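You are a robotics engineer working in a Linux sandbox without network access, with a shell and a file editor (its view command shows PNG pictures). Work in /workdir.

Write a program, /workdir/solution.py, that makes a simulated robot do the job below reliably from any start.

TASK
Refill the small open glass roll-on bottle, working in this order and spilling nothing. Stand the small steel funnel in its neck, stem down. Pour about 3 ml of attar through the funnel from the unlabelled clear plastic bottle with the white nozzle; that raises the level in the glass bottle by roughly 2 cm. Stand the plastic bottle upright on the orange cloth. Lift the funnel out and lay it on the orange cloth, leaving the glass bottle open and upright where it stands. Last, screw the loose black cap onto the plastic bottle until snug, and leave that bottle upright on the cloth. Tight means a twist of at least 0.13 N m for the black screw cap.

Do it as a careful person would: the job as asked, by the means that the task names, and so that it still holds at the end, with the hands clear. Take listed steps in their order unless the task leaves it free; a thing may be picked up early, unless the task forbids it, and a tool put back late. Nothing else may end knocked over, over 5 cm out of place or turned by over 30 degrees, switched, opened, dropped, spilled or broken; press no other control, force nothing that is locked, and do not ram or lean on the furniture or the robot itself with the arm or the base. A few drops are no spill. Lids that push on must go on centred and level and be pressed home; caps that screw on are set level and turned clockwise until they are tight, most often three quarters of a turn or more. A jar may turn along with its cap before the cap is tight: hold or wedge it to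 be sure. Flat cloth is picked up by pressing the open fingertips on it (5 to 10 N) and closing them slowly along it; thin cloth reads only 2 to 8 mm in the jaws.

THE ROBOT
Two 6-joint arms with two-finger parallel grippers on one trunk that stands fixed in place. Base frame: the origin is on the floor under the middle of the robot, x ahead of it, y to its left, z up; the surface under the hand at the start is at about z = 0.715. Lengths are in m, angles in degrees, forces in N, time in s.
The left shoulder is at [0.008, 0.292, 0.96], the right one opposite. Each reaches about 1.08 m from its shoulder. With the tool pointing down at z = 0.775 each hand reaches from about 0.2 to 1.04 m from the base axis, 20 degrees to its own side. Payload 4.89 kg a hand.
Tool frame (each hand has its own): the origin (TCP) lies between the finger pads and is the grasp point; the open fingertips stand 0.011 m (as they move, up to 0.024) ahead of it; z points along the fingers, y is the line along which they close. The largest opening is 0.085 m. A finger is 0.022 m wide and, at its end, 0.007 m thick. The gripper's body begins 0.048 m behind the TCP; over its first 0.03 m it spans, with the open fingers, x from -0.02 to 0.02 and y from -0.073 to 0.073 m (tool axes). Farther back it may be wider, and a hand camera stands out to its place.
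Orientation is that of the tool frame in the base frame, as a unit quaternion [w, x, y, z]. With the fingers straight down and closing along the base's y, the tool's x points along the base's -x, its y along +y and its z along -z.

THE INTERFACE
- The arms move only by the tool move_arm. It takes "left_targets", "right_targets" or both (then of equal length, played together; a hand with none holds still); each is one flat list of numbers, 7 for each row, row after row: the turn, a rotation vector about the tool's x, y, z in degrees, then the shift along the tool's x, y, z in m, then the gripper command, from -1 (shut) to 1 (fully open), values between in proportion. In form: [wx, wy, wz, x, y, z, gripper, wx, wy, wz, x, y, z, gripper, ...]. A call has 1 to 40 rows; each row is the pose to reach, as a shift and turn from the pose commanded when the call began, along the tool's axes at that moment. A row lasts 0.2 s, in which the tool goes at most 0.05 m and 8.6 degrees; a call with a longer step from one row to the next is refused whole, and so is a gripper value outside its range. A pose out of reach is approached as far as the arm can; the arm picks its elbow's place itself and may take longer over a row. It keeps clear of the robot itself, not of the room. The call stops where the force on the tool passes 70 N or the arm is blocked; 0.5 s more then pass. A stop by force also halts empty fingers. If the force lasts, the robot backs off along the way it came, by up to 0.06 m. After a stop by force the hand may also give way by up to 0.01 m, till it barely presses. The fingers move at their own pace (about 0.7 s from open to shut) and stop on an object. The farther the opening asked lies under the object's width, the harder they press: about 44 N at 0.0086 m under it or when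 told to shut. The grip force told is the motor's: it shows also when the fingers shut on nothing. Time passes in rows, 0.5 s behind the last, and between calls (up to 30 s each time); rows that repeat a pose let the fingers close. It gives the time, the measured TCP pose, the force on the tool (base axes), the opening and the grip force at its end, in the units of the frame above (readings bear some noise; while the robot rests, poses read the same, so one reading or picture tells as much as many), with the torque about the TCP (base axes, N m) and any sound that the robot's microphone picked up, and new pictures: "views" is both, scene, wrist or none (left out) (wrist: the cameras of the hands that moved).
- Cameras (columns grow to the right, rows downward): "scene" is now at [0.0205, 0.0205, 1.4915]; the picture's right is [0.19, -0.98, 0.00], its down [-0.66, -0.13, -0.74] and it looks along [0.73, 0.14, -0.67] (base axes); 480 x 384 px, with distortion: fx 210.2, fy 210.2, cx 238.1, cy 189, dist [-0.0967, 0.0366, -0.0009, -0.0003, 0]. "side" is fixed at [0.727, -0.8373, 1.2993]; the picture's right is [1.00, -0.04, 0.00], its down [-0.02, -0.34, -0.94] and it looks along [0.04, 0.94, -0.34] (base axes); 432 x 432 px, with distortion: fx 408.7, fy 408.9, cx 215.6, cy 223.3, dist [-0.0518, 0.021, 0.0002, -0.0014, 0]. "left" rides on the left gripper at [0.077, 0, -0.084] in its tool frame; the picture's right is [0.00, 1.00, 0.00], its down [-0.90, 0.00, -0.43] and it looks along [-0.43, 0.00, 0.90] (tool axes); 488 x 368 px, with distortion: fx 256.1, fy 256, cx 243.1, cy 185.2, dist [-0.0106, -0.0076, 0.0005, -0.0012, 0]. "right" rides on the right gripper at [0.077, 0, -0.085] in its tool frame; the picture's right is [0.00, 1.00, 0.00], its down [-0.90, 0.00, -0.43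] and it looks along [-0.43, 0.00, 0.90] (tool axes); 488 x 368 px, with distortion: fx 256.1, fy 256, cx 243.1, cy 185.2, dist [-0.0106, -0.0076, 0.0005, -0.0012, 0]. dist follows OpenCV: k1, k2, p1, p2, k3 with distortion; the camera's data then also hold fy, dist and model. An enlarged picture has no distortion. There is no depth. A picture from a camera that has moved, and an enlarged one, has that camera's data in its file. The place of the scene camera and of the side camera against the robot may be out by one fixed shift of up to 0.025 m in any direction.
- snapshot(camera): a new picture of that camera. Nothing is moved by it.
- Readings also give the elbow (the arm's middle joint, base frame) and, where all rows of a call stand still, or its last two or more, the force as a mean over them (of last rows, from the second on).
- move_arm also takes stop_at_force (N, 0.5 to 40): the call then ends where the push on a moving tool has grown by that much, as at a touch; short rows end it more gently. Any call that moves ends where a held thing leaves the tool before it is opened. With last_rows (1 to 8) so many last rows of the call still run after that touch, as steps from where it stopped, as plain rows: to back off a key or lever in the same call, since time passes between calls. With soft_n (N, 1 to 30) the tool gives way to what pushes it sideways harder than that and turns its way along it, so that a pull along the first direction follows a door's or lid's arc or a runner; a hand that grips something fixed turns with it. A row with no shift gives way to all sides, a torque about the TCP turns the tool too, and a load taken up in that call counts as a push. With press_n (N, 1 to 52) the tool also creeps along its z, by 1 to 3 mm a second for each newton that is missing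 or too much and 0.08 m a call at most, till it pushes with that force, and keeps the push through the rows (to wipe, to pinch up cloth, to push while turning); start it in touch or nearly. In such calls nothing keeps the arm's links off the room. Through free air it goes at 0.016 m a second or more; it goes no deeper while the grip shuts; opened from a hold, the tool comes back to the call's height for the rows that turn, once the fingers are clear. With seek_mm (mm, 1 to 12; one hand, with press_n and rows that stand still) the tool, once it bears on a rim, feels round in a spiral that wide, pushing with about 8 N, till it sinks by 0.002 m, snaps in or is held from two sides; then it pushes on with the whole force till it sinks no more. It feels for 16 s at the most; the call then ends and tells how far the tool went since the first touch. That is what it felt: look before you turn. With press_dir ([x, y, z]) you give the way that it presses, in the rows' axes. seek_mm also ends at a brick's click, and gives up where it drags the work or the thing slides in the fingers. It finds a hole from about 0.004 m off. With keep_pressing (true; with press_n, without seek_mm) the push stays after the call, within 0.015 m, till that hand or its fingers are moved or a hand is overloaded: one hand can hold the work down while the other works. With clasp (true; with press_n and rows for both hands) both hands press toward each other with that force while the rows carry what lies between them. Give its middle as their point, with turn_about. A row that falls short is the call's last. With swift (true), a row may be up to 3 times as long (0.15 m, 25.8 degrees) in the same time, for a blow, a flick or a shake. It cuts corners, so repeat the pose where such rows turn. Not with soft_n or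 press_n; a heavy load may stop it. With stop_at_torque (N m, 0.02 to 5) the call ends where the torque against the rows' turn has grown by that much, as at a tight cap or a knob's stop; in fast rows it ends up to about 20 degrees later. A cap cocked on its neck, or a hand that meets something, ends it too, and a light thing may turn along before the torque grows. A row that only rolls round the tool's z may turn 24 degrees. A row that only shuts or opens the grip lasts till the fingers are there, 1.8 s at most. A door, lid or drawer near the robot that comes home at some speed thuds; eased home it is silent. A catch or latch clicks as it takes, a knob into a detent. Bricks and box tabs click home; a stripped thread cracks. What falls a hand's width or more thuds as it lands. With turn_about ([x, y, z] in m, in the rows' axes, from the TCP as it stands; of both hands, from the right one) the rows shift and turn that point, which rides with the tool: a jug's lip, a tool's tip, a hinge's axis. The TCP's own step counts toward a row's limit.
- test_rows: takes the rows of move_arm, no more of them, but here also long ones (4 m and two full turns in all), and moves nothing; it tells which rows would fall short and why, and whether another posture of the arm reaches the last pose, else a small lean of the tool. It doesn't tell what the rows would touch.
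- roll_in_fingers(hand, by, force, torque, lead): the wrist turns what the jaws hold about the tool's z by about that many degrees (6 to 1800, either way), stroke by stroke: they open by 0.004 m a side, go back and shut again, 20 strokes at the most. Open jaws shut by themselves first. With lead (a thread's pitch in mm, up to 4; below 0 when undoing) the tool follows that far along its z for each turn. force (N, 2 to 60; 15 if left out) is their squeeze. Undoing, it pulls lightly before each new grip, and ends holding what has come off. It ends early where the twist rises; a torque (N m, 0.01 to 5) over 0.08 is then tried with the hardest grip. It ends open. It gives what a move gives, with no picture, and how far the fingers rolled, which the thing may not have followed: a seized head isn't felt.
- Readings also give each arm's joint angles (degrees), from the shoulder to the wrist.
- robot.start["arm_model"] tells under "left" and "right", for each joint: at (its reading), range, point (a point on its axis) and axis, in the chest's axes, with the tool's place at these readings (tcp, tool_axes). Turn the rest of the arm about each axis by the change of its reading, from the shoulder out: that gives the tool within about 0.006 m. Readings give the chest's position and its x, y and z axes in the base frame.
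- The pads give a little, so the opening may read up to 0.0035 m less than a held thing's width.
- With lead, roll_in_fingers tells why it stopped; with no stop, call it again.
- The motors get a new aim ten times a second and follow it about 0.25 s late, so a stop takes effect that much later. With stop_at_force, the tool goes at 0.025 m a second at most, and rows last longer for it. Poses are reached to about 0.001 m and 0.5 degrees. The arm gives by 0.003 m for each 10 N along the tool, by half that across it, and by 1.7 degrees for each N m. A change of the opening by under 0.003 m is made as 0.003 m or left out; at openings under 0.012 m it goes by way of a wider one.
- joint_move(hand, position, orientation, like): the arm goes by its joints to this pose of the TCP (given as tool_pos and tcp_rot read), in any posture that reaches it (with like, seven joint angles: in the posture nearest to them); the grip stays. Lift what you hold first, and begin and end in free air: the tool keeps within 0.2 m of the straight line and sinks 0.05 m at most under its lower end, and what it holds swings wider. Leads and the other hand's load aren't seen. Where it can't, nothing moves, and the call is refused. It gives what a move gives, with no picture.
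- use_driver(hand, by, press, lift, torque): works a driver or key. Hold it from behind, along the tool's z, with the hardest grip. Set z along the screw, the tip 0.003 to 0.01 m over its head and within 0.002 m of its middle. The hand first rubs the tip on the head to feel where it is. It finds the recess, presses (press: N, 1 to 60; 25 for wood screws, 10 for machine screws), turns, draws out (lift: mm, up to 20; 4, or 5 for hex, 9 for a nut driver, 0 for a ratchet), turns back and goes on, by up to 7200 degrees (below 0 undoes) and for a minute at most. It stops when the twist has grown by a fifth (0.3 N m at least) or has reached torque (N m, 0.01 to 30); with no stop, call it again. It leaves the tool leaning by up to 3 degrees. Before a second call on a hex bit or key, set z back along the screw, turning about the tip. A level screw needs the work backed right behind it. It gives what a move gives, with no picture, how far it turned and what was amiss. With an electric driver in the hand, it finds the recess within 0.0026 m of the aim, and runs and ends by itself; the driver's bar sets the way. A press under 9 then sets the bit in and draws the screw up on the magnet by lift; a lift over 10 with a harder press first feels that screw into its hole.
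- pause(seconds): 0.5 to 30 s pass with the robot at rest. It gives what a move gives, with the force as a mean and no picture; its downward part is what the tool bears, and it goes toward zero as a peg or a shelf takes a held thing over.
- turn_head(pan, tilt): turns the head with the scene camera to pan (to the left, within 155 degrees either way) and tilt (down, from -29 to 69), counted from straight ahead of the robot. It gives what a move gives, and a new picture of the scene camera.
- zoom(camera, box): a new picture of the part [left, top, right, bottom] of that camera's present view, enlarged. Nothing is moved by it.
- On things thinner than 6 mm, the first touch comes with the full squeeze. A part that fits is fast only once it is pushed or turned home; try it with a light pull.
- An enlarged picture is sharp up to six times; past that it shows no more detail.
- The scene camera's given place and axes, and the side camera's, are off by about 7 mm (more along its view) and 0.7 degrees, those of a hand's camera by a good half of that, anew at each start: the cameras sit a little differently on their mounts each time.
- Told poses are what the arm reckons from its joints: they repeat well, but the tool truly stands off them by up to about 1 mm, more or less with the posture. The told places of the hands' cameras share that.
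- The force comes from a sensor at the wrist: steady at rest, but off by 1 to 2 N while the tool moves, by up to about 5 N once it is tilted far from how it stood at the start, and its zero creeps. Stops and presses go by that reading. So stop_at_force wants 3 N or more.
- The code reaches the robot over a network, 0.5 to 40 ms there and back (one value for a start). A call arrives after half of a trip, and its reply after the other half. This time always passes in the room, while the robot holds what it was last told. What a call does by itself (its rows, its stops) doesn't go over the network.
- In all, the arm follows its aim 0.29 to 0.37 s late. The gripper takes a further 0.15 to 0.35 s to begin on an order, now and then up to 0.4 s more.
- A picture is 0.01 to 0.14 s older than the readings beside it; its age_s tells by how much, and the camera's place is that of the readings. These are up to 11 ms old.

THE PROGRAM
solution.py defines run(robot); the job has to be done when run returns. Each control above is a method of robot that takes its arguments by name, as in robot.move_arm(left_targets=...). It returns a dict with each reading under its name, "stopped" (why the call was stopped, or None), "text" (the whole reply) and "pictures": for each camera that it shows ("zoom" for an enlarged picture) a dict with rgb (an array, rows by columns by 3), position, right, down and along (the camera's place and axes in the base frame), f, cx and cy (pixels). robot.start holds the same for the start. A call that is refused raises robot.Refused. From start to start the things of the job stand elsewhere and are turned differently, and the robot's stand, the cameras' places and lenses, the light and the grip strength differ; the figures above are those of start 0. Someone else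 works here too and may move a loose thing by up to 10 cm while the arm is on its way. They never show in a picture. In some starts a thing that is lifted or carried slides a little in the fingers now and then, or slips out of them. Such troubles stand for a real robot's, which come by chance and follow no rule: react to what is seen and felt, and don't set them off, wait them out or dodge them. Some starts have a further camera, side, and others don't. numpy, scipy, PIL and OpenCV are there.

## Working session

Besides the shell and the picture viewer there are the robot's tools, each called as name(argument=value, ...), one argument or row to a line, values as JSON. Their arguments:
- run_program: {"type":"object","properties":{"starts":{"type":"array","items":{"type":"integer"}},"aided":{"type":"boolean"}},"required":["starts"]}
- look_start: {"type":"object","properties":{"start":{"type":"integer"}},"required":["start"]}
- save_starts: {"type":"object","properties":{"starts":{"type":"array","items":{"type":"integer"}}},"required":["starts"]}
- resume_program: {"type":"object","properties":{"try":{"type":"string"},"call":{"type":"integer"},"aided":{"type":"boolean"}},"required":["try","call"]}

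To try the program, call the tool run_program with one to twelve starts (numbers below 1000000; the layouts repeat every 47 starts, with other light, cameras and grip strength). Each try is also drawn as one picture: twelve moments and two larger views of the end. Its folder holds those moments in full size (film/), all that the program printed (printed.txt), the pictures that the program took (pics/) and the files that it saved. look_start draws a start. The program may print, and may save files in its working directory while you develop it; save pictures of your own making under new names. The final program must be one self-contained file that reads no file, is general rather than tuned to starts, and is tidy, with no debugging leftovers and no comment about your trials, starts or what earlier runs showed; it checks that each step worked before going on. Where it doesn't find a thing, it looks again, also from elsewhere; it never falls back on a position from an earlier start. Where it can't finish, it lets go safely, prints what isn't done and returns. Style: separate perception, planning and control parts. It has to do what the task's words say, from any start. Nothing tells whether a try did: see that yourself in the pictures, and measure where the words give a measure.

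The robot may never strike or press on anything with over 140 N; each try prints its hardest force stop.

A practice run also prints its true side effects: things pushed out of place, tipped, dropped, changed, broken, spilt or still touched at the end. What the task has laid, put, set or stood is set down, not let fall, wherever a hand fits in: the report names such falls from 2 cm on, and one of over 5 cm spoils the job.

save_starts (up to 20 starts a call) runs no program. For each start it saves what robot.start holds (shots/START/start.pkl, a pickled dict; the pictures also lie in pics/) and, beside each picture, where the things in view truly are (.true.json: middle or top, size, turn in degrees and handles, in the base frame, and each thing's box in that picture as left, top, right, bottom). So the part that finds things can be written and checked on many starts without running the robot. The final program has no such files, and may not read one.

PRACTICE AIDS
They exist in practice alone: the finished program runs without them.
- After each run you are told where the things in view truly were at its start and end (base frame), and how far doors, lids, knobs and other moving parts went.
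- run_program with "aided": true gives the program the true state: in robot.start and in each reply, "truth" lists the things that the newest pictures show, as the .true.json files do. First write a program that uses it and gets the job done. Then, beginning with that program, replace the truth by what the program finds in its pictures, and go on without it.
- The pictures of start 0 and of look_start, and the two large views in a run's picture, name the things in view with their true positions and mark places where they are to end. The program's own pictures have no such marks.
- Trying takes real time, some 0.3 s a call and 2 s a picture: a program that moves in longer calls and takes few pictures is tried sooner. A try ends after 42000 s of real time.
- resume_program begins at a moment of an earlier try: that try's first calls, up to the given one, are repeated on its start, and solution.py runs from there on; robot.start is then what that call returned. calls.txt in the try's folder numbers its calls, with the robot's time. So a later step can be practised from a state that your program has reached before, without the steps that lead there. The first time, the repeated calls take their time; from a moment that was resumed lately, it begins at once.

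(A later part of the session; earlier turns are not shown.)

```bash
cd /workdir; cat src/e_bench.py src/f_job.py
```

```text
# ======================================================================================
# Skills: looking, travelling, taking and putting
# ======================================================================================

Hold = namedtuple("Hold", "grip in_hand")
# Standpoints of the left camera for a look over the cloth: the eye and its aim from the cloth's middle, and the roll.
STANDPOINTS = (((-0.17, 0.19, 0.26), (0, 0.09, 0), 0), ((-0.27, 0.02, 0.24), (0, -0.1, 0), 0),
               ((-0.18, 0.1, 0.3), (0, 0, 0), -80))
CORNERS = np.array(list(itertools.product((-1, 1), repeat=3)))
LIFT = 0.025


def surroundings(shape, pose, margin=0.008):
    return (pose.at(shape.surface[::4])[:, None] + margin * CORNERS).reshape(-1, 3)


class Bench:
    """Keeps track of the things on the cloth and in the hands, and moves the hands among them."""

    def __init__(self, robot):
        self.rig, self.planner, self.holds = Rig(robot), None, {}
        self.attempt, self.surveyed = 0, False

    @property
    def things(self):
        return self.planner.things

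    def note(self, shape, pose):
        self.planner = self.planner.supposing({**self.things, shape: pose})

    def holder_of(self, shape):
        return next((hand for hand, hold in self.holds.items() if hold.grip.shape is shape), None)

    def held(self, hand):
        return self.rig.pose(hand) * self.holds[hand].in_hand

    def everything(self):
        return {**self.things, **{hold.grip.shape: self.held(hand) for hand, hold in self.holds.items()}}

    def limb(self, hand):
        rig, hold = self.rig, self.holds.get(hand)
        loads = {hold.grip.shape: hold.in_hand} if hold else {}
        return Limb(hand, rig.arms[hand], rig.seat(hand), rig.joints(hand)[4] < 0, round(rig.opening(hand), 3), loads)

    def limbs(self):
        return [self.limb(hand).opened(FULL_OPENING) for hand in HANDS]

    def posture(self, hand):
        return Posture(self.limb(hand), self.rig.joints(hand))

    # Travelling

    def travel(self, hand, goal, high, toward=None):
        """Follow a clear route, if there is one; a high one keeps over whatever may stand on the cloth."""
        for floor in (PLASTIC.height, 0.0) if high else (0.0,):
            route = self.planner.route(self.posture(hand), goal, [self.posture(other(hand))], floor)
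            if route and toward:
                self.rig.follow(hand, route[0])
                self.descend(hand, route[1], toward)
            elif route:
                self.rig.follow(hand, route[0] + route[1])
            if route:
                return True
        return False

    def descend(self, hand, poses, shape):
        """Come down toward a thing in short stretches, making sure before each that the way is as planned."""
        self.check_scene(hand)
        for k in range(0, len(poses), 2):
            if k:
                self.watch(hand, shape)
            self.rig.follow(hand, poses[k:k + 2])

    def go(self, hand, goal, toward=None):
        """Take a hand to the goal, if need be by way of its parking place. Loads are carried low."""
        if not self.travel(hand, goal, hand not in self.holds, toward):
            self.park(hand)
            if not self.travel(hand, goal, hand not in self.holds, toward):
                raise Trouble(f"the {hand} hand has no clear route")

    def park(self, hand, flipped=None):
        now = self.limb(hand).flipped
        goal = park_pose(hand, now)
        if norm(goal.p - self.rig.pose(hand).p) > 0.02 and not self.travel(hand, goal, True):
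            raise Trouble(f"the {hand} hand has no clear way out")
        if flipped not in (None, now):
            self.rig.flip(hand, park_pose(hand, flipped), flipped)

    def bring(self, limb, goal, toward=None):
        """Take a hand to the goal with its wrist on the planned side."""
        if limb.flipped != self.limb(limb.hand).flipped:
            self.park(limb.hand, limb.flipped)
        self.go(limb.hand, goal, toward)

    # Looking

    def find_cloth(self):
        for head in (None, (0, 35), (35, 35), (-35, 35)):
            if head:
                self.rig.call("turn_head", pan=head[0], tilt=head[1])
            guess = spot_cloth(self.rig.overview())
            if guess is not None:
                return guess
        raise Trouble("the orange cloth was not found")

    def scan(self, hand):
        """Pictures of all the cloth from several standpoints of one hand, which differ from attempt to attempt."""
        middle, mirror = self.planner.middle, np.array([1, side_of(hand), 1])
        self.park(other(hand))
        self.park(hand, False)
        self.rig.grip(hand, FULL_OPENING)
        space = middle + (CORNERS + UP) * (*self.planner.half, 0.04)
        aside = turn(UP, (0, 10, -10)[self.attempt % 3])
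        standpoints = []
        for eye, aim, roll in STANDPOINTS:
            pose = looking(self.limb(hand), middle + mirror * (aside @ eye), middle + mirror * aim, side_of(hand) * roll)
            if self.travel(hand, pose, True):
                standpoints.append(self.rig.views(hand, space, 2.0))
        if len(standpoints) < 2:
            raise Trouble(f"the {hand} hand cannot look over the cloth")
        return standpoints

    def survey(self):
        """Find the cloth, the cameras' true seats and all the things."""
        self.planner = Planner(self.find_cloth(), (0.16, 0.23), {}, NO_POINTS)
        standpoints = [views for hand in HANDS for views in self.scan(hand)]
        fixes, top = calibrate(standpoints, self.planner.middle)
        self.rig.fixes.update(fixes)
        low, high = top.min(0), top.max(0)
        self.planner = Planner((low + high) / 2, (high - low)[:2] / 2, {}, NO_POINTS)
        self.take_stock(sum(standpoints, []))
        self.surveyed = True

    def look_round(self):
        """Find all the things anew; a second hand looks too if one is missed."""
        views = []
        for hand in sorted(set(HANDS) - set(self.holds), key=lambda hand: (self.limb(hand).flipped, hand)):
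            views += sum(self.scan(hand), [])
            if not self.take_stock(views):
                return

    def take_stock(self, views):
        """Update the scene from pictures of all the cloth. Gives the things that were not found."""
        planner = self.planner
        carried = {hold.grip.shape: self.held(hand) for hand, hold in self.holds.items()}
        things, litter = find_all(views, planner.middle, planner.half, planner.things, carried)
        self.planner = Planner(planner.middle, planner.half, things, litter)
        return [shape for shape in SHAPES if shape not in things and shape not in carried]

    def sighted(self, shape, views):
        """Where the pictures show a resting thing, which must be about where it was unless something hides it."""
        expected = self.things[shape]
        if not in_sight(shape, expected, views, self.everything()):
            return expected
        pose, score = refit_resting(shape, expected, views, self.everything())
        if not credible(shape, pose, score, expected):
            raise Trouble(f"the {shape.name} is not where it was")
        return pose

    def watch(self, hand, shape):
        """Look closely at a resting thing."""
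        self.note(shape, self.sighted(shape, self.rig.views(hand, surroundings(shape, self.things[shape], 0.012))))

    def check_scene(self, hand):
        """Look over all resting things for any that has been moved."""
        views = self.rig.views(hand, np.vstack([surroundings(*thing) for thing in self.things.items()]), 2.0)
        for shape, expected in self.things.items():
            pose = self.sighted(shape, views)
            if norm(pose.p - expected.p) > 0.004:
                self.note(shape, pose)

    def gripping(self, hand, grip):
        return abs(self.rig.opening(hand) - grip.width) < 0.004

    def check_hold(self, hand):
        grip = self.holds[hand].grip
        if not self.gripping(hand, grip):
            raise Trouble(f"the {grip.shape.name} is not in the fingers")

    def sight_held(self, hand, views):
        """See how the held thing sits in the fingers now."""
        self.check_hold(hand)
        grip, tool = self.holds[hand].grip, self.rig.pose(hand)
        if not in_sight(grip.shape, self.held(hand), views, self.everything()):
            return
        pose, score = fit_held(grip.shape, self.held(hand), tool, views, self.everything())
        if not credible(grip.shape, pose, score, self.held(hand)):
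            raise Trouble(f"the {grip.shape.name} is not seen in the fingers")
        self.holds[hand] = Hold(grip, tool.inv() * pose)

    def inspect(self, hand):
        self.sight_held(hand, self.rig.views(hand, surroundings(self.holds[hand].grip.shape, self.held(hand))))

    def post(self, hand, points, rivals, hiders, elevations, apart_from=None):
        """Send a free hand to where its camera sees the points."""
        limb, elevations = self.limb(hand).opened(FULL_OPENING), list(np.roll(elevations, self.attempt))
        for flipped in (limb.flipped, not limb.flipped):
            lookout = self.planner.lookout(limb._replace(flipped=flipped), points, rivals, hiders, elevations, apart_from)
            if lookout and lookout.merit > -30:
                self.rig.grip(hand, FULL_OPENING)
                return self.bring(lookout.limb, lookout.pose)
        raise Trouble(f"the {hand} hand finds no place to watch from")

    def sight_pair(self, hand, base):
        """See with both cameras how the held thing lies against a resting one."""
        shape = self.holds[hand].grip.shape
        points = np.vstack([surroundings(shape, self.held(hand), 0.005), surroundings(base, self.things[base], 0.005)])
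        views = [view for eye in HANDS for view in self.rig.views(eye, points)]
        self.note(base, self.sighted(base, views))
        top = self.things[base].along(base.height)
        for view in views:
            view.camera = view.camera.shifted(-displacement(view, base, self.things[base], top, self.everything()))
        self.sight_held(hand, views)
        return views

    def aligned(self, hand, target):
        """The tool's pose that has the held thing at the target, turned no more than need be."""
        held = self.held(hand)
        return self.rig.pose(hand).turned(swing(held.z, target.z), held.p).shifted(target.p - held.p)

    def line_up(self, hand, base, height, tolerance):
        """Bring the held thing onto the axis of a resting one, at a height over its foot."""
        grip = self.holds[hand].grip
        for _ in range(6):
            views = self.sight_pair(hand, base)
            held, target = self.held(hand), self.things[base] * Pose(height * UP)
            held = held.shifted(foot_error(views, grip.shape, held, self.everything()))
            self.holds[hand] = Hold(grip, self.rig.pose(hand).inv() * held)
            self.rig.glide(hand, self.aligned(hand, target), 0.005)
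            error = target.local(held.p)
            if norm(flat(error)) < tolerance and abs(error[2]) < 0.004 and angle_between(held.z, target.z) < 3:
                return
        raise Trouble(f"the {grip.shape.name} could not be lined up")

    # Taking and putting

    def grasp(self, grip, move):
        """Come up to a thing, keeping it in sight, and close the fingers on it."""
        hand, shape, planned = move.limb.hand, grip.shape, self.things[grip.shape]
        height = planned.local(move.pose.along(grip.depth))[2]
        self.rig.grip(hand, move.limb.opening)
        self.bring(move.limb, move.away, shape)
        for left in (0.5, 0.0, 0.0):
            self.watch(hand, shape)
            seen = self.things[shape]
            goal = move.pose.turned(swing(planned.z, seen.z), planned.along(height))
            goal = goal.shifted(seen.along(height) - planned.along(height) + left * (move.away.p - move.pose.p))
            self.rig.glide(hand, goal)
        self.rig.grip(hand, grip.squeeze)
        if not self.gripping(hand, grip):
            raise Trouble(f"the fingers missed the {shape.name}")

    def pick_up(self, hand, grip):
        """Count a grasped thing as held."""
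        self.holds[hand] = Hold(grip, self.rig.pose(hand).inv() * self.things[grip.shape])
        self.planner = self.planner.supposing(without(self.things, grip.shape))

    def take(self, grip, move):
        """Grasp a thing and lift it. Gives the hand."""
        hand = move.limb.hand
        self.park(other(hand))
        self.grasp(grip, move)
        self.pick_up(hand, grip)
        way = self.held(hand).z if self.held(hand).tilt < 8 else UP
        self.rig.glide(hand, self.rig.pose(hand).shifted(LIFT * way), 0.005)
        self.inspect(hand)
        return hand

    def release(self, hand):
        hold = self.holds.get(hand)
        self.rig.grip(hand, min(round(self.rig.opening(hand), 3) + PLAY, FULL_OPENING))
        if hold:
            self.note(hold.grip.shape, self.held(hand))
            del self.holds[hand]

    def let_go(self, hand, away):
        """Open the fingers and draw them back by the given shift."""
        self.release(hand)
        self.rig.glide(hand, self.rig.pose(hand).shifted(away))

    def put(self, hand, move):
        """Set the held thing down on the cloth by feel, and see that it stays."""
        shape, target = self.holds[hand].grip.shape, move.pose * self.holds[hand].in_hand
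        self.park(other(hand))
        self.go(hand, move.pose.raised(LIFT))
        self.inspect(hand)
        self.rig.glide(hand, self.aligned(hand, target.raised(0.006)), 0.005)
        touched = self.rig.feel(hand, -0.017 * UP, 3.0)
        self.check_hold(hand)
        if not touched and shape is not FUNNEL:
            raise Trouble(f"the {shape.name} did not touch down")
        self.let_go(hand, move.away.p - move.pose.p)
        pose = self.things[shape]
        resting = leaning(azimuth_of(pose.z), shape.rests[0] if shape is FUNNEL else 0)
        self.note(shape, shape.rested(resting, flat(pose.along(shape.height / 2)) + self.planner.middle[2] * UP))
        self.watch(hand, shape)

    def set_down(self, hand, plans=()):
        """Put the held thing where it leaves the best chances to the plans that follow."""
        grip, in_hand = self.holds[hand]
        limb = self.limb(hand).opened(grip.width + PLAY)
        moves = self.planner.layings(limb, in_hand, 12) if grip.shape is FUNNEL else self.planner.standings(limb, in_hand)
        move = self.planner.placing(moves, grip.shape, in_hand, plans)
        if not move:
            raise Trouble(f"there is no place for the {grip.shape.name}")
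        self.put(hand, move)

    def restand(self, grip, plans=()):
        """Stand a thing where the plans become possible, if there is such a place. Gives whether there was."""
        move = self.planner.grasp(grip, self.limbs(), lambda after, limb, in_hand: after.placing(
            after.standings(limb, in_hand), grip.shape, in_hand, plans))
        if not move or move.merit < HOPELESS / 2:
            return False
        self.set_down(self.take(grip, move), plans)
        return True

    def fetch(self, grip, plan):
        """Have a thing in a hand, taken as the plan says; what is in the way is moved first. Gives the hand."""
        hand = self.holder_of(grip.shape)
        if hand:
            return hand
        move = plan(self.planner)
        if not move and any(self.restand(shifting, [plan]) for shifting in (SHIFTING_GRIP, CAP_SHIFTING_GRIP)):
            move = plan(self.planner)
        if not move:
            raise Trouble(f"the {grip.shape.name} cannot be reached")
        return self.take(grip, move)


# ======================================================================================
# The job
# ======================================================================================

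RISE, RISE_SLACK = 0.0195, 0.0012
THREAD_PITCH = 0.0024
PATIENCE = 8


class Job(Bench):
    """The steps, and the choice of the next one from what is known of the scene."""

    def __init__(self, robot):
        super().__init__(robot)
        self.first_level = self.level = None
        self.poured = self.tight = False

    def next_step(self):
        if not self.surveyed:
            return self.survey
        missing = [shape.name for shape in SHAPES if shape not in self.everything()]
        if missing:
            raise Trouble(f"not found: {', '.join(missing)}")
        if PLASTIC in self.things and self.things[PLASTIC].tilt > 20:
            step, needed = self.right_bottle, None
        elif not self.poured:
            step, needed = (self.pour, PLASTIC) if mounted(self.things, FUNNEL) else (self.seat_funnel, FUNNEL)
        elif self.holder_of(PLASTIC):
            step, needed = self.stand_bottle, PLASTIC
        elif self.holder_of(FUNNEL) or mounted(self.things, FUNNEL):
            step, needed = self.lay_funnel, FUNNEL
        elif not (self.tight and mounted(self.things, CAP)):
            step, needed = self.screw_cap, CAP
        else:
            return None
        return step if all(hold.grip.shape is needed for hold in self.holds.values()) else self.empty_hands

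    def empty_hands(self):
        for hand in list(self.holds):
            self.set_down(hand)

    def right_bottle(self):
        if not self.restand(SHIFTING_GRIP):
            raise Trouble("the plastic bottle lies where it cannot be stood up")

    # The funnel goes in

    def seat_funnel(self):
        hand = self.fetch(FUNNEL_GRIP, lambda planner: planner.grasp(FUNNEL_GRIP, self.limbs(), Planner.seating))
        move = self.planner.seating(self.limb(hand).opened(FUNNEL_GRIP.width + PLAY), self.holds[hand].in_hand)
        if not move:
            raise Trouble("the funnel cannot be brought to the glass bottle")
        glass, watcher = self.things[GLASS], other(hand)
        self.go(hand, move.pose.raised(0.035))
        sight = azimuth_of(glass.p - (move.pose * self.rig.seat(hand)).p)
        self.post(watcher, glass.at(GLASS.surface[GLASS.surface[:, 2] > 0.035][::3]),
                  [self.limb(hand).at(move.pose), self.posture(hand)], without(self.things, GLASS), (15, 22, 30), sight)
        self.insert(hand)
        self.let_go(hand, move.away.p - move.pose.p)
        self.watch(watcher, GLASS)
        self.watch(watcher, FUNNEL)

    def insert(self, hand):
        """Lower the funnel's stem into the neck; where it meets the rim, lift it and aim again."""
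        hover = GLASS.height + 0.004
        for _ in range(5):
            self.line_up(hand, GLASS, hover, 0.0013)
            self.rig.feel(hand, (FUNNEL_SEAT + 0.0015 - hover) * self.things[GLASS].z, 3.0)
            self.sight_pair(hand, GLASS)
            place = self.things[GLASS].local(self.held(hand).p)
            if place[2] < FUNNEL_SEAT + 0.006 and norm(flat(place)) < 0.004:
                return
            self.rig.glide(hand, self.rig.pose(hand).raised(hover + 0.003 - place[2]), 0.004)
        raise Trouble("the funnel's stem does not go into the neck")

    # Pouring

    def pour(self):
        hand = self.fetch(POURING_GRIP, lambda planner: planner.grasp(
            POURING_GRIP, self.limbs(), lambda after, limb, in_hand: best(after.pours(limb, in_hand))))
        watcher, pour = other(hand), best(self.planner.pours(self.limb(hand), self.holds[hand].in_hand))
        if not pour:
            self.set_down(hand)
            raise Trouble("the plastic bottle cannot be tipped over the funnel")
        self.go(hand, pour.postures[0].pose)
        self.post(watcher, self.things[GLASS].at(GLASS.surface[GLASS.surface[:, 2] < 0.04][::3]), pour.postures,
                  without(self.things, GLASS), (22, 30, 15))
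        self.watch(watcher, GLASS)
        self.read_level(watcher)
        try:
            self.tip(hand, pour, 60)
            self.sight_pair(hand, FUNNEL)
            self.dose(hand, pour)
        finally:
            self.tip(hand, pour, 0)

    def tip(self, hand, pour, tilt):
        now, mouth = self.held(hand).tilt, self.things[FUNNEL].along(FUNNEL.height)
        self.rig.follow(hand, [pouring_pose(self.holds[hand].in_hand, mouth, pour.azimuth, pour.way, between)
                               for between in np.linspace(now, tilt, 2 + int(abs(tilt - now) / 4))[1:]])

    def read_level(self, hand):
        """Wait until the attar in the glass bottle lies still, and note its level."""
        glass, last = self.things[GLASS], -1.0
        low, high = (0.006, 0.025) if self.level is None else (self.level - 0.002, min(self.level + 0.018, 0.046))
        for _ in range(5):
            self.rig.wait(2)
            view = self.rig.views(hand, glass.along(0.025) + CORNERS * (0.012, 0.012, 0.028))[0]
            level, clearness = attar_level(view, glass, low, high)
            if clearness > 0.45 or (clearness > 0.25 and abs(level - last) < 0.0005):
                self.first_level, self.level = self.first_level or level, level
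                return
            last = level
        raise Trouble("the level in the glass bottle cannot be read")

    def dose(self, hand, pour):
        """Pour in small portions, tipping farther while little comes, until the level has risen enough."""
        tilt, flow, lag = 78, 0.0, 1.0
        while (wanted := self.first_level + RISE - self.level) > RISE_SLACK:
            if tilt > 135:
                raise Trouble("no more attar comes out")
            if flow * (0.5 + lag) > wanted + RISE_SLACK:
                tilt -= 3
            seconds = float(np.clip(0.85 * wanted / max(flow, 0.0013) - lag, 0.5, 4.0 if flow > 0.0005 else 1.5))
            before = self.level
            self.tip(hand, pour, tilt)
            self.rig.wait(seconds)
            self.tip(hand, pour, max(tilt - 18, 70))
            self.read_level(other(hand))
            self.inspect(hand)
            flow = (self.level - before) / (seconds + lag)
            tilt += 6 if abs(flow) < 0.0002 else 3 if flow < 0.0006 else 0
        self.poured = True

    # The bottle and the funnel go back on the cloth

    def stand_bottle(self):
        limbs = self.limbs()
        self.set_down(self.holder_of(PLASTIC), [
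            lambda after: after.supposing(without(after.things, FUNNEL)).cap_access(limbs),
            lambda after: best(grasp for _, grasp in after.grasps(FUNNEL_GRIP, limbs))])

    def lay_funnel(self):
        hand = self.fetch(FUNNEL_GRIP, lambda planner: planner.grasp(
            FUNNEL_GRIP, self.limbs(), lambda after, limb, in_hand: best(after.layings(limb, in_hand, 4))))
        self.set_down(hand, [lambda after: after.cap_access(self.limbs())])

    # The cap goes on

    def screw_cap(self):
        self.tight = False
        hand, capping = self.regain_cap() if self.cap_is_on() else self.put_cap_on()
        span = 15 * (len(capping.swing) - 1)
        steps = [self.screwed(hand, angle, 0.0) for angle in range(5, span + 1, 5)]
        self.rig.play(hand, steps + steps[-1:], press_n=6, press_dir=(-self.holds[hand].in_hand.z).tolist(),
                      stop_at_torque=0.3)
        self.tighten(hand, capping.swing[0], span)
        self.let_go(hand, 0.04 * UP)
        self.park(hand)
        self.let_go(other(hand), capping.holder.away.p - capping.holder.pose.p)

    def cap_is_on(self):
        things = self.everything()
        return mounted(things, CAP) and things[PLASTIC].local(things[CAP].p)[2] < CAP_SEAT + 0.0055

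    def plan_capping(self, limb, in_hand):
        planner = self.planner.supposing(without(self.things, CAP))
        capping = planner.capping(limb.opened(CAP_GRIP.width + PLAY), in_hand, planner.holders(self.limb(other(limb.hand))))
        if not capping:
            raise Trouble("the hands have no room to screw the cap on")
        return capping

    def put_cap_on(self):
        """Fetch the cap, hold the bottle with the other hand, and feel the cap onto the neck."""
        hand = self.fetch(CAP_GRIP, lambda planner: planner.cap_grasp(self.limbs()))
        capping = self.plan_capping(self.limb(hand), self.holds[hand].in_hand)
        self.go(hand, capping.swing[0].raised(0.033))
        self.grasp(STEADYING_GRIP, capping.holder)
        for _ in range(3):
            self.line_up(hand, PLASTIC, PLASTIC.height + 0.005, 0.003)
            self.rig.feel(hand, -0.028 * self.things[PLASTIC].z, 4.0)
            self.check_hold(hand)
            self.rig.play(hand, [Pose(np.zeros(3))] * 3, press_n=10, seek_mm=5,
                          press_dir=(-self.holds[hand].in_hand.z).tolist())
            if self.cap_is_on():
                return hand, capping
            self.rig.glide(hand, self.rig.pose(hand).raised(0.016), 0.004)
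        raise Trouble("the cap does not go onto the neck")

    def regain_cap(self):
        """Hold the bottle, and grasp the cap that already sits on its neck."""
        move = self.planner.cap_grasp(self.limbs())
        if not move:
            raise Trouble("the cap on the bottle cannot be reached")
        hand, capping = move.limb.hand, self.plan_capping(move.limb, move.pose.inv() * self.things[CAP])
        self.park(hand, move.limb.flipped)
        self.grasp(STEADYING_GRIP, capping.holder)
        self.grasp(CAP_GRIP, move._replace(pose=capping.swing[0], away=capping.swing[0].raised(0.05)))
        self.pick_up(hand, CAP_GRIP)
        return hand, capping

    def screwed(self, hand, degrees, pitch=THREAD_PITCH):
        """The tool's step as the held cap turns clockwise along its thread."""
        in_hand = self.holds[hand].in_hand
        return in_hand * Pose(-pitch * degrees / 360 * UP, turn(UP, -degrees)) * in_hand.inv()

    def tighten(self, hand, first, span):
        """Turn the cap stroke by stroke, each from the first pose on, until the wrists feel it tight."""
        bottle, twist, certainty = self.things[PLASTIC], 0.0, 0.0

        def felt():
            return 0.8 * self.rig.twist(hand, bottle) - 0.2 * self.rig.twist(other(hand), bottle)

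        for _ in range(900 // span):
            self.rig.grip(hand, CAP_GRIP.width + PLAY)
            tool = self.rig.aims[hand]
            back = math.degrees(Pose(tool.p, first.R @ tool.R.T).rotvec()[2])
            self.rig.follow(hand, [tool * self.screwed(hand, -angle, 0.0) for angle in np.linspace(0, back, 16)[1:]])
            rest, turned = felt(), 0
            self.rig.grip(hand, CAP_GRIP.squeeze)
            self.check_hold(hand)
            while turned < span:
                angle = min(6 if twist < 0.07 else 2 if twist < 0.15 else 1, span - turned)
                self.rig.play(hand, [self.screwed(hand, angle)] * 3)
                turned, twist = turned + angle, felt() - rest
                certainty += np.interp(twist, (0.14, 0.2, 0.28, 0.38), (0.0, 0.05, 0.2, 1.0))
                if certainty >= 1:
                    self.tight = True
                    return
        raise Trouble("the cap does not get tight")

    # Running the steps

    def clear_hands(self):
        """Let go of all but what is being carried, and park the hands, the upper one first."""
        for hand in sorted(HANDS, key=lambda hand: -self.rig.pose(hand).p[2]):
            hold = self.holds.get(hand)
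            if hold and not self.gripping(hand, hold.grip):
                del self.holds[hand]
            if hand not in self.holds or (hold.grip.shape is CAP and self.cap_is_on()):
                self.release(hand)
            self.park(hand)

    def work(self):
        """Do what is left to do, and then look whether all is as it should be."""
        if self.surveyed:
            self.clear_hands()
            self.look_round()
        while step := self.next_step():
            step()
        self.look_round()
        self.clear_hands()
        if self.next_step():
            raise Trouble("the things are not as they should be")

    def give_up(self):
        """Set down what is held, where there is room or else straight below, and tell what is not done."""
        def lower():
            for hand in list(self.holds):
                self.rig.feel(hand, (TABLE - self.rig.pose(hand).p[2]) * UP, 3.0)
                self.let_go(hand, 0.05 * UP)

        for action in (self.clear_hands, self.empty_hands, lower, self.clear_hands) if self.planner else ():
            try:
                action()
            except Trouble as trouble:
                print(f"Trouble: {trouble}.")
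        things = self.things if self.planner else {}
        done = {"pouring the attar through the funnel": self.poured,
                "standing the plastic bottle on the cloth": PLASTIC in things and things[PLASTIC].tilt < 20,
                "leaving the glass bottle upright": GLASS in things,
                "laying the funnel on the cloth": self.poured and FUNNEL in things and not mounted(things, FUNNEL),
                "screwing the cap on": self.tight and mounted(things, CAP)}
        print("Not done, or not seen to be done:", "; ".join(step for step in done if not done[step]) or "the last check")

    def run(self):
        for self.attempt in range(PATIENCE):
            try:
                return self.work()
            except Trouble as trouble:
                print(f"Trouble: {trouble}.")
        self.give_up()


def run(robot):
    Job(robot).run()
```

```bash
cd /workdir; cat src/a_geometry.py src/b1_views.py
```

```text
"""Refill a roll-on bottle through a funnel, then cap the bottle that was poured from.

The parts are: geometry, perception (pictures to poses), planning (poses to safe paths),
control (paths to robot calls) and the job, which runs and checks the steps in their order.
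"""
import functools
import itertools
import math
from collections import namedtuple

import cv2
import numpy as np
from scipy.optimize import least_squares
from scipy.spatial.distance import cdist
from scipy.spatial.transform import Rotation

# ======================================================================================
# Geometry
# ======================================================================================

HANDS = ("left", "right")
UP = np.array([0.0, 0.0, 1.0])


class Trouble(Exception):
    """A step cannot go on as planned."""


def other(hand):
    return HANDS[hand == "left"]


def side_of(hand):
    return 1.0 if hand == "left" else -1.0


def norm(v):
    return math.sqrt(float(np.dot(v, v)))


def unit(v):
    return np.asarray(v, float) / norm(v)


def cross(a, b):
    return np.array([a[1] * b[2] - a[2] * b[1], a[2] * b[0] - a[0] * b[2], a[0] * b[1] - a[1] * b[0]])


def flat(v):
    return np.array([v[0], v[1], 0.0])


def spin(vector):
    """Rotation matrix of a rotation vector in radians."""
    return cv2.Rodrigues(np.array(vector, float))[0]


def turn(axis, degrees):
    return spin(unit(axis) * math.radians(degrees))


def angle_between(a, b):
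    return math.degrees(math.atan2(norm(cross(a, b)), float(np.dot(a, b))))


def swing(a, b):
    """The shortest rotation that takes direction a to direction b."""
    axis = cross(a, b)
    return turn(axis if norm(axis) > 1e-9 else across(a)[0], angle_between(a, b))


def across(axis):
    """Two unit vectors at right angles to the axis and to each other."""
    u = unit(cross(axis, (1.0, 0.0, 0.0) if abs(axis[0]) < 0.8 else (0.0, 1.0, 0.0)))
    return u, cross(unit(axis), u)


def heading(azimuth, elevation=0.0):
    a, e = math.radians(azimuth), math.radians(elevation)
    return np.array([math.cos(a) * math.cos(e), math.sin(a) * math.cos(e), math.sin(e)])


def azimuth_of(v):
    return math.degrees(math.atan2(v[1], v[0]))


def wrap(degrees):
    return (degrees + 180.0) % 360.0 - 180.0


class Pose:
    """A place p and a rotation matrix R. For a thing, p is its foot and z runs along its axis."""

    def __init__(self, p, R=np.eye(3)):
        self.p, self.R = np.array(p, float), np.array(R, float)

    def __mul__(self, inner):
        return Pose(self.at(inner.p), self.R @ inner.R)

    @property
    def z(self):
        return self.R[:, 2]

    @property
    def tilt(self):
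        return angle_between(self.z, UP)

    def inv(self):
        return Pose(-self.R.T @ self.p, self.R.T)

    def at(self, points):
        return np.asarray(points, float) @ self.R.T + self.p

    def local(self, points):
        return (np.asarray(points, float) - self.p) @ self.R

    def along(self, length):
        return self.p + length * self.z

    def shifted(self, v):
        return Pose(self.p + v, self.R)

    def raised(self, height):
        return self.shifted(height * UP)

    def turned(self, R, about):
        return Pose(about + R @ (self.p - about), R @ self.R)

    def rotvec(self):
        return Rotation.from_matrix(self.R).as_rotvec()

    def angle_to(self, goal):
        return math.degrees(math.acos(min(1.0, max(-1.0, (np.sum(self.R * goal.R) - 1) / 2))))

    def line_to(self, goal, step=0.02, degrees=6.0):
        """Evenly spaced poses from here (left out) to the goal."""
        count = max(1, math.ceil(max(norm(goal.p - self.p) / step, self.angle_to(goal) / degrees)))
        w = (self.inv() * goal).rotvec()
        return [Pose(self.p + t * (goal.p - self.p), self.R @ spin(t * w)) for t in np.arange(1, count + 1) / count]


def tool_axes(azimuth, pitch, roll=0.0):
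    """Fingers swung up from straight down by pitch; roll 0 has the camera underneath, 180 on top."""
    return turn(UP, azimuth) @ turn((0, 1, 0), -pitch) @ np.diag([-1.0, 1.0, -1.0]) @ turn(UP, roll)



# ======================================================================================
# Perception: pictures, the cloth and the hand cameras' true places
# ======================================================================================

TABLE = 0.715


def told_camera(picture):
    axes = np.column_stack([picture["right"], picture["down"], picture["along"]])
    return Pose(picture["position"], Rotation.from_matrix(axes).as_matrix())


def blur(image, sigma):
    return cv2.GaussianBlur(image, (0, 0), sigma)


def sample(image, pixels):
    pixels = np.ascontiguousarray(pixels, np.float32)
    return cv2.remap(image, pixels if pixels.ndim == 3 else pixels[None], None, cv2.INTER_LINEAR)


def gradients(image, sigma):
    smooth = blur(image, sigma)
    return cv2.Sobel(smooth, -1, 1, 0, scale=1 / 8), cv2.Sobel(smooth, -1, 0, 1, scale=1 / 8)


class View:
    """An undistorted picture, its camera, and the hands (pose and opening) that may hide things in it."""

    def __init__(self, picture, name, fix=Pose(np.zeros(3)), hands=()):
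        self.rgb = picture["rgb"].astype(np.float32)
        self.K = np.array([[picture["f"], 0, picture["cx"]], [0, picture["f"], picture["cy"]], [0, 0, 1.0]])
        self.size = np.array(self.rgb.shape[1::-1])
        self.name, self.hands = name, hands
        self.told = told_camera(picture)
        self.camera = self.told * fix
        red, green, blue = cv2.split(blur(self.rgb, 1.5))
        self.orange = (red > 1.5 * green + 8) & (red > 1.6 * blue + 8)

    def project(self, points):
        v = self.camera.local(points) @ self.K.T
        return v[..., :2] / np.maximum(v[..., 2:], 1e-3)

    def rays(self, pixels):
        """Directions in the camera's own axes."""
        return np.column_stack([pixels, np.ones(len(pixels))]) @ np.linalg.inv(self.K).T

    def shows(self, points, margin=0.0):
        pixels = self.project(points)
        return np.all((pixels > margin) & (pixels < self.size - 1 - margin), -1)

    def pixel_size(self, point):
        return norm(point - self.camera.p) / self.K[0, 0]

    def cloth(self):
        """The orange of the cloth with its dark pattern filled in."""
        reach = int(0.02 * self.K[0, 0]) | 1
        return cv2.morphologyEx(self.orange.astype(np.uint8), cv2.MORPH_CLOSE, np.ones((reach, reach), np.uint8))

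    def pattern(self):
        """The cloth's pattern at even contrast, with the cloth's mask as a second layer."""
        red, mask = self.rgb[..., 0], self.cloth().astype(np.float32)
        detail = blur(red, 0.8) - blur(red * mask, 10) / (blur(mask, 10) + 1e-3)
        return np.dstack([mask * detail / np.sqrt(blur(mask * detail ** 2, 10) + 25), mask])


def hit_plane(camera, rays, height):
    rays = rays @ camera.R.T
    return camera.p + rays * ((height - camera.p[2]) / rays[:, 2:])


def plane_grid(middle, half, spacing):
    x, y = np.meshgrid(*(np.arange(-h, h, spacing) for h in half), indexing="ij")
    return middle + np.dstack([x, y, 0 * x])


def overhead(views, grid):
    """Pictures from one standpoint, laid flat on the grid: the pattern and the cloth's mask."""
    layers = sum(sample(view.pattern(), view.project(grid)) for view in views)
    return layers[..., 0] / np.maximum(layers[..., 1], 1), np.minimum(layers[..., 1], 1)


def spot_cloth(view):
    """A first guess at the middle of the cloth's top, which lies above its hanging front in the picture."""
    count, labels, stats, _ = cv2.connectedComponentsWithStats(view.cloth())
    if count < 2:
        return None
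    rows, columns = np.nonzero(labels == 1 + np.argmax(stats[1:, cv2.CC_STAT_AREA]))
    place = hit_plane(view.camera, view.rays([[np.median(columns), np.quantile(rows, 0.25)]]), TABLE + 0.12)[0]
    return place if len(rows) * view.pixel_size(place) ** 2 > 0.02 and place[0] > 0 else None


def match_spots(first, second, grid):
    """Pairs of places on the grid, however far apart, whose surroundings look alike in two overhead pictures."""
    finder = cv2.SIFT_create(1500)
    (spots_a, looks_a), (spots_b, looks_b) = (
        finder.detectAndCompute(np.clip(128 + 50 * pattern, 0, 255).astype(np.uint8), (mask > 0.9).astype(np.uint8))
        for pattern, mask in (first, second))
    if min(len(spots_a), len(spots_b)) < 2:
        return np.zeros((0, 2, 3))
    pixels = [(spots_a[m.queryIdx].pt, spots_b[m.trainIdx].pt)
              for m, n in cv2.BFMatcher().knnMatch(looks_a, looks_b, 2) if m.distance < 0.7 * n.distance]
    pixels = np.reshape(pixels, (-1, 2, 2))
    return grid[0, 0] + np.dstack([pixels[..., 1], pixels[..., 0], 0 * pixels[..., 0]]) * (grid[1, 1] - grid[0, 0])


def match_patches(first, second, grid):
    """Pairs of nearby places on the grid where two overhead pictures show exactly the same bit of cloth."""
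    (a, mask_a), (b, mask_b) = first, second
    half, reach, pairs = 16, 5, []
    edge = half + reach
    both = cv2.blur(mask_a * mask_b, (2 * half, 2 * half)) > 0.95
    for i, j in itertools.product(range(edge, a.shape[0] - edge, 24), range(edge, a.shape[1] - edge, 24)):
        if not both[i, j]:
            continue
        fit = cv2.matchTemplate(b[i - edge:i + edge + 1, j - edge:j + edge + 1],
                                a[i - half:i + half + 1, j - half:j + half + 1], cv2.TM_CCOEFF_NORMED)
        u, v = np.unravel_index(fit.argmax(), fit.shape)
        if fit[u, v] > 0.75 and 0 < min(u, v) and max(u, v) < 2 * reach:
            shift = [k - reach + (p - q) / (2 * (p + q - 2 * fit[u, v]) - 1e-9)
                     for k, p, q in ((u, fit[u - 1, v], fit[u + 1, v]), (v, fit[u, v - 1], fit[u, v + 1]))]
            pairs.append([grid[i, j], grid[i, j] + np.append(shift, 0) * (grid[1, 1] - grid[0, 0])])
    return np.reshape(pairs, (-1, 2, 3))


def small_pose(x, shift, angle):
    return Pose(shift * x[:3], spin(angle * x[3:6]))


def calibrate(standpoints, guess):
    """Make all standpoints agree on the cloth's pattern.

    The unknowns are the cloth's height, each hand camera's seat and the arm's small error at each standpoint.
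    Corrects the views, and gives the cameras' corrections and points all over the cloth's flat top.
    """
    def fixes(x):
        return {hand: small_pose(v, 0.004, 0.007) for hand, v in zip(HANDS, x[1:13].reshape(2, 6))}

    def cameras(x):
        fix = fixes(x)
        return [views[0].told * fix[views[0].name] * small_pose(v, 0.0005, 0.001)
                for views, v in zip(standpoints, x[13:].reshape(-1, 6))]

    def places(x):
        """Where both rays of each match meet the cloth, and how far that is from their cameras."""
        poses = cameras(x)
        origins = np.array([pose.p for pose in poses])[seen_from]
        ways = np.einsum("nkij,nkj->nki", np.array([pose.R for pose in poses])[seen_from], rays)
        lengths = (guess[2] + 0.05 * x[0] - origins[..., 2:]) / ways[..., 2:]
        return origins + lengths * ways, lengths.mean(1)

    def gaps(x):
        points, lengths = places(x)
        return (points[:, 0, :2] - points[:, 1, :2]) / lengths

    def misfit(change, x, scale):
        r = gaps(x + change) / scale
        return np.append(r / np.sqrt(1 + (r ** 2).sum(1, keepdims=True)), 0.5 * (x + change))

    x = np.zeros(13 + 6 * len(standpoints))
    for matcher, spacing, scales in ((match_spots, 0.001, (0.025, 0.008, 0.002)), (match_patches, 0.0007, (0.0008,))):
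        grid = plane_grid(guess + 0.05 * x[0] * UP, (0.2, 0.28), spacing)
        flats, poses = [overhead(views, grid) for views in standpoints], cameras(x)
        seen_from, rays = [], []
        for both in itertools.combinations(range(len(standpoints)), 2):
            pairs = matcher(flats[both[0]], flats[both[1]], grid)
            for pair in pairs[::1 + len(pairs) // 100]:
                seen_from.append(both)
                rays.append([unit(poses[k].local(point)) for k, point in zip(both, pair)])
        if len(rays) < 60:
            raise Trouble("the cloth's pattern could not be matched between the pictures")
        seen_from, rays = np.array(seen_from), np.array(rays)
        if matcher is match_spots:
            x = max((np.append(level, x[1:]) for level in np.arange(-2.0, 2.1, 0.1)),
                    key=lambda x: np.exp(-(gaps(x) ** 2).sum(1) / 0.04 ** 2).sum())
        for scale in scales:
            x = x + least_squares(misfit, np.zeros_like(x), args=(x, scale), max_nfev=12).x
        for views, camera in zip(standpoints, cameras(x)):
            for view in views:
                view.camera = camera
    agreed = np.linalg.norm(gaps(x), axis=1) < 0.002
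    if agreed.sum() < 200:
        raise Trouble("the pictures do not agree on the cloth's place")
    return fixes(x), places(x)[0][agreed, 0]
```

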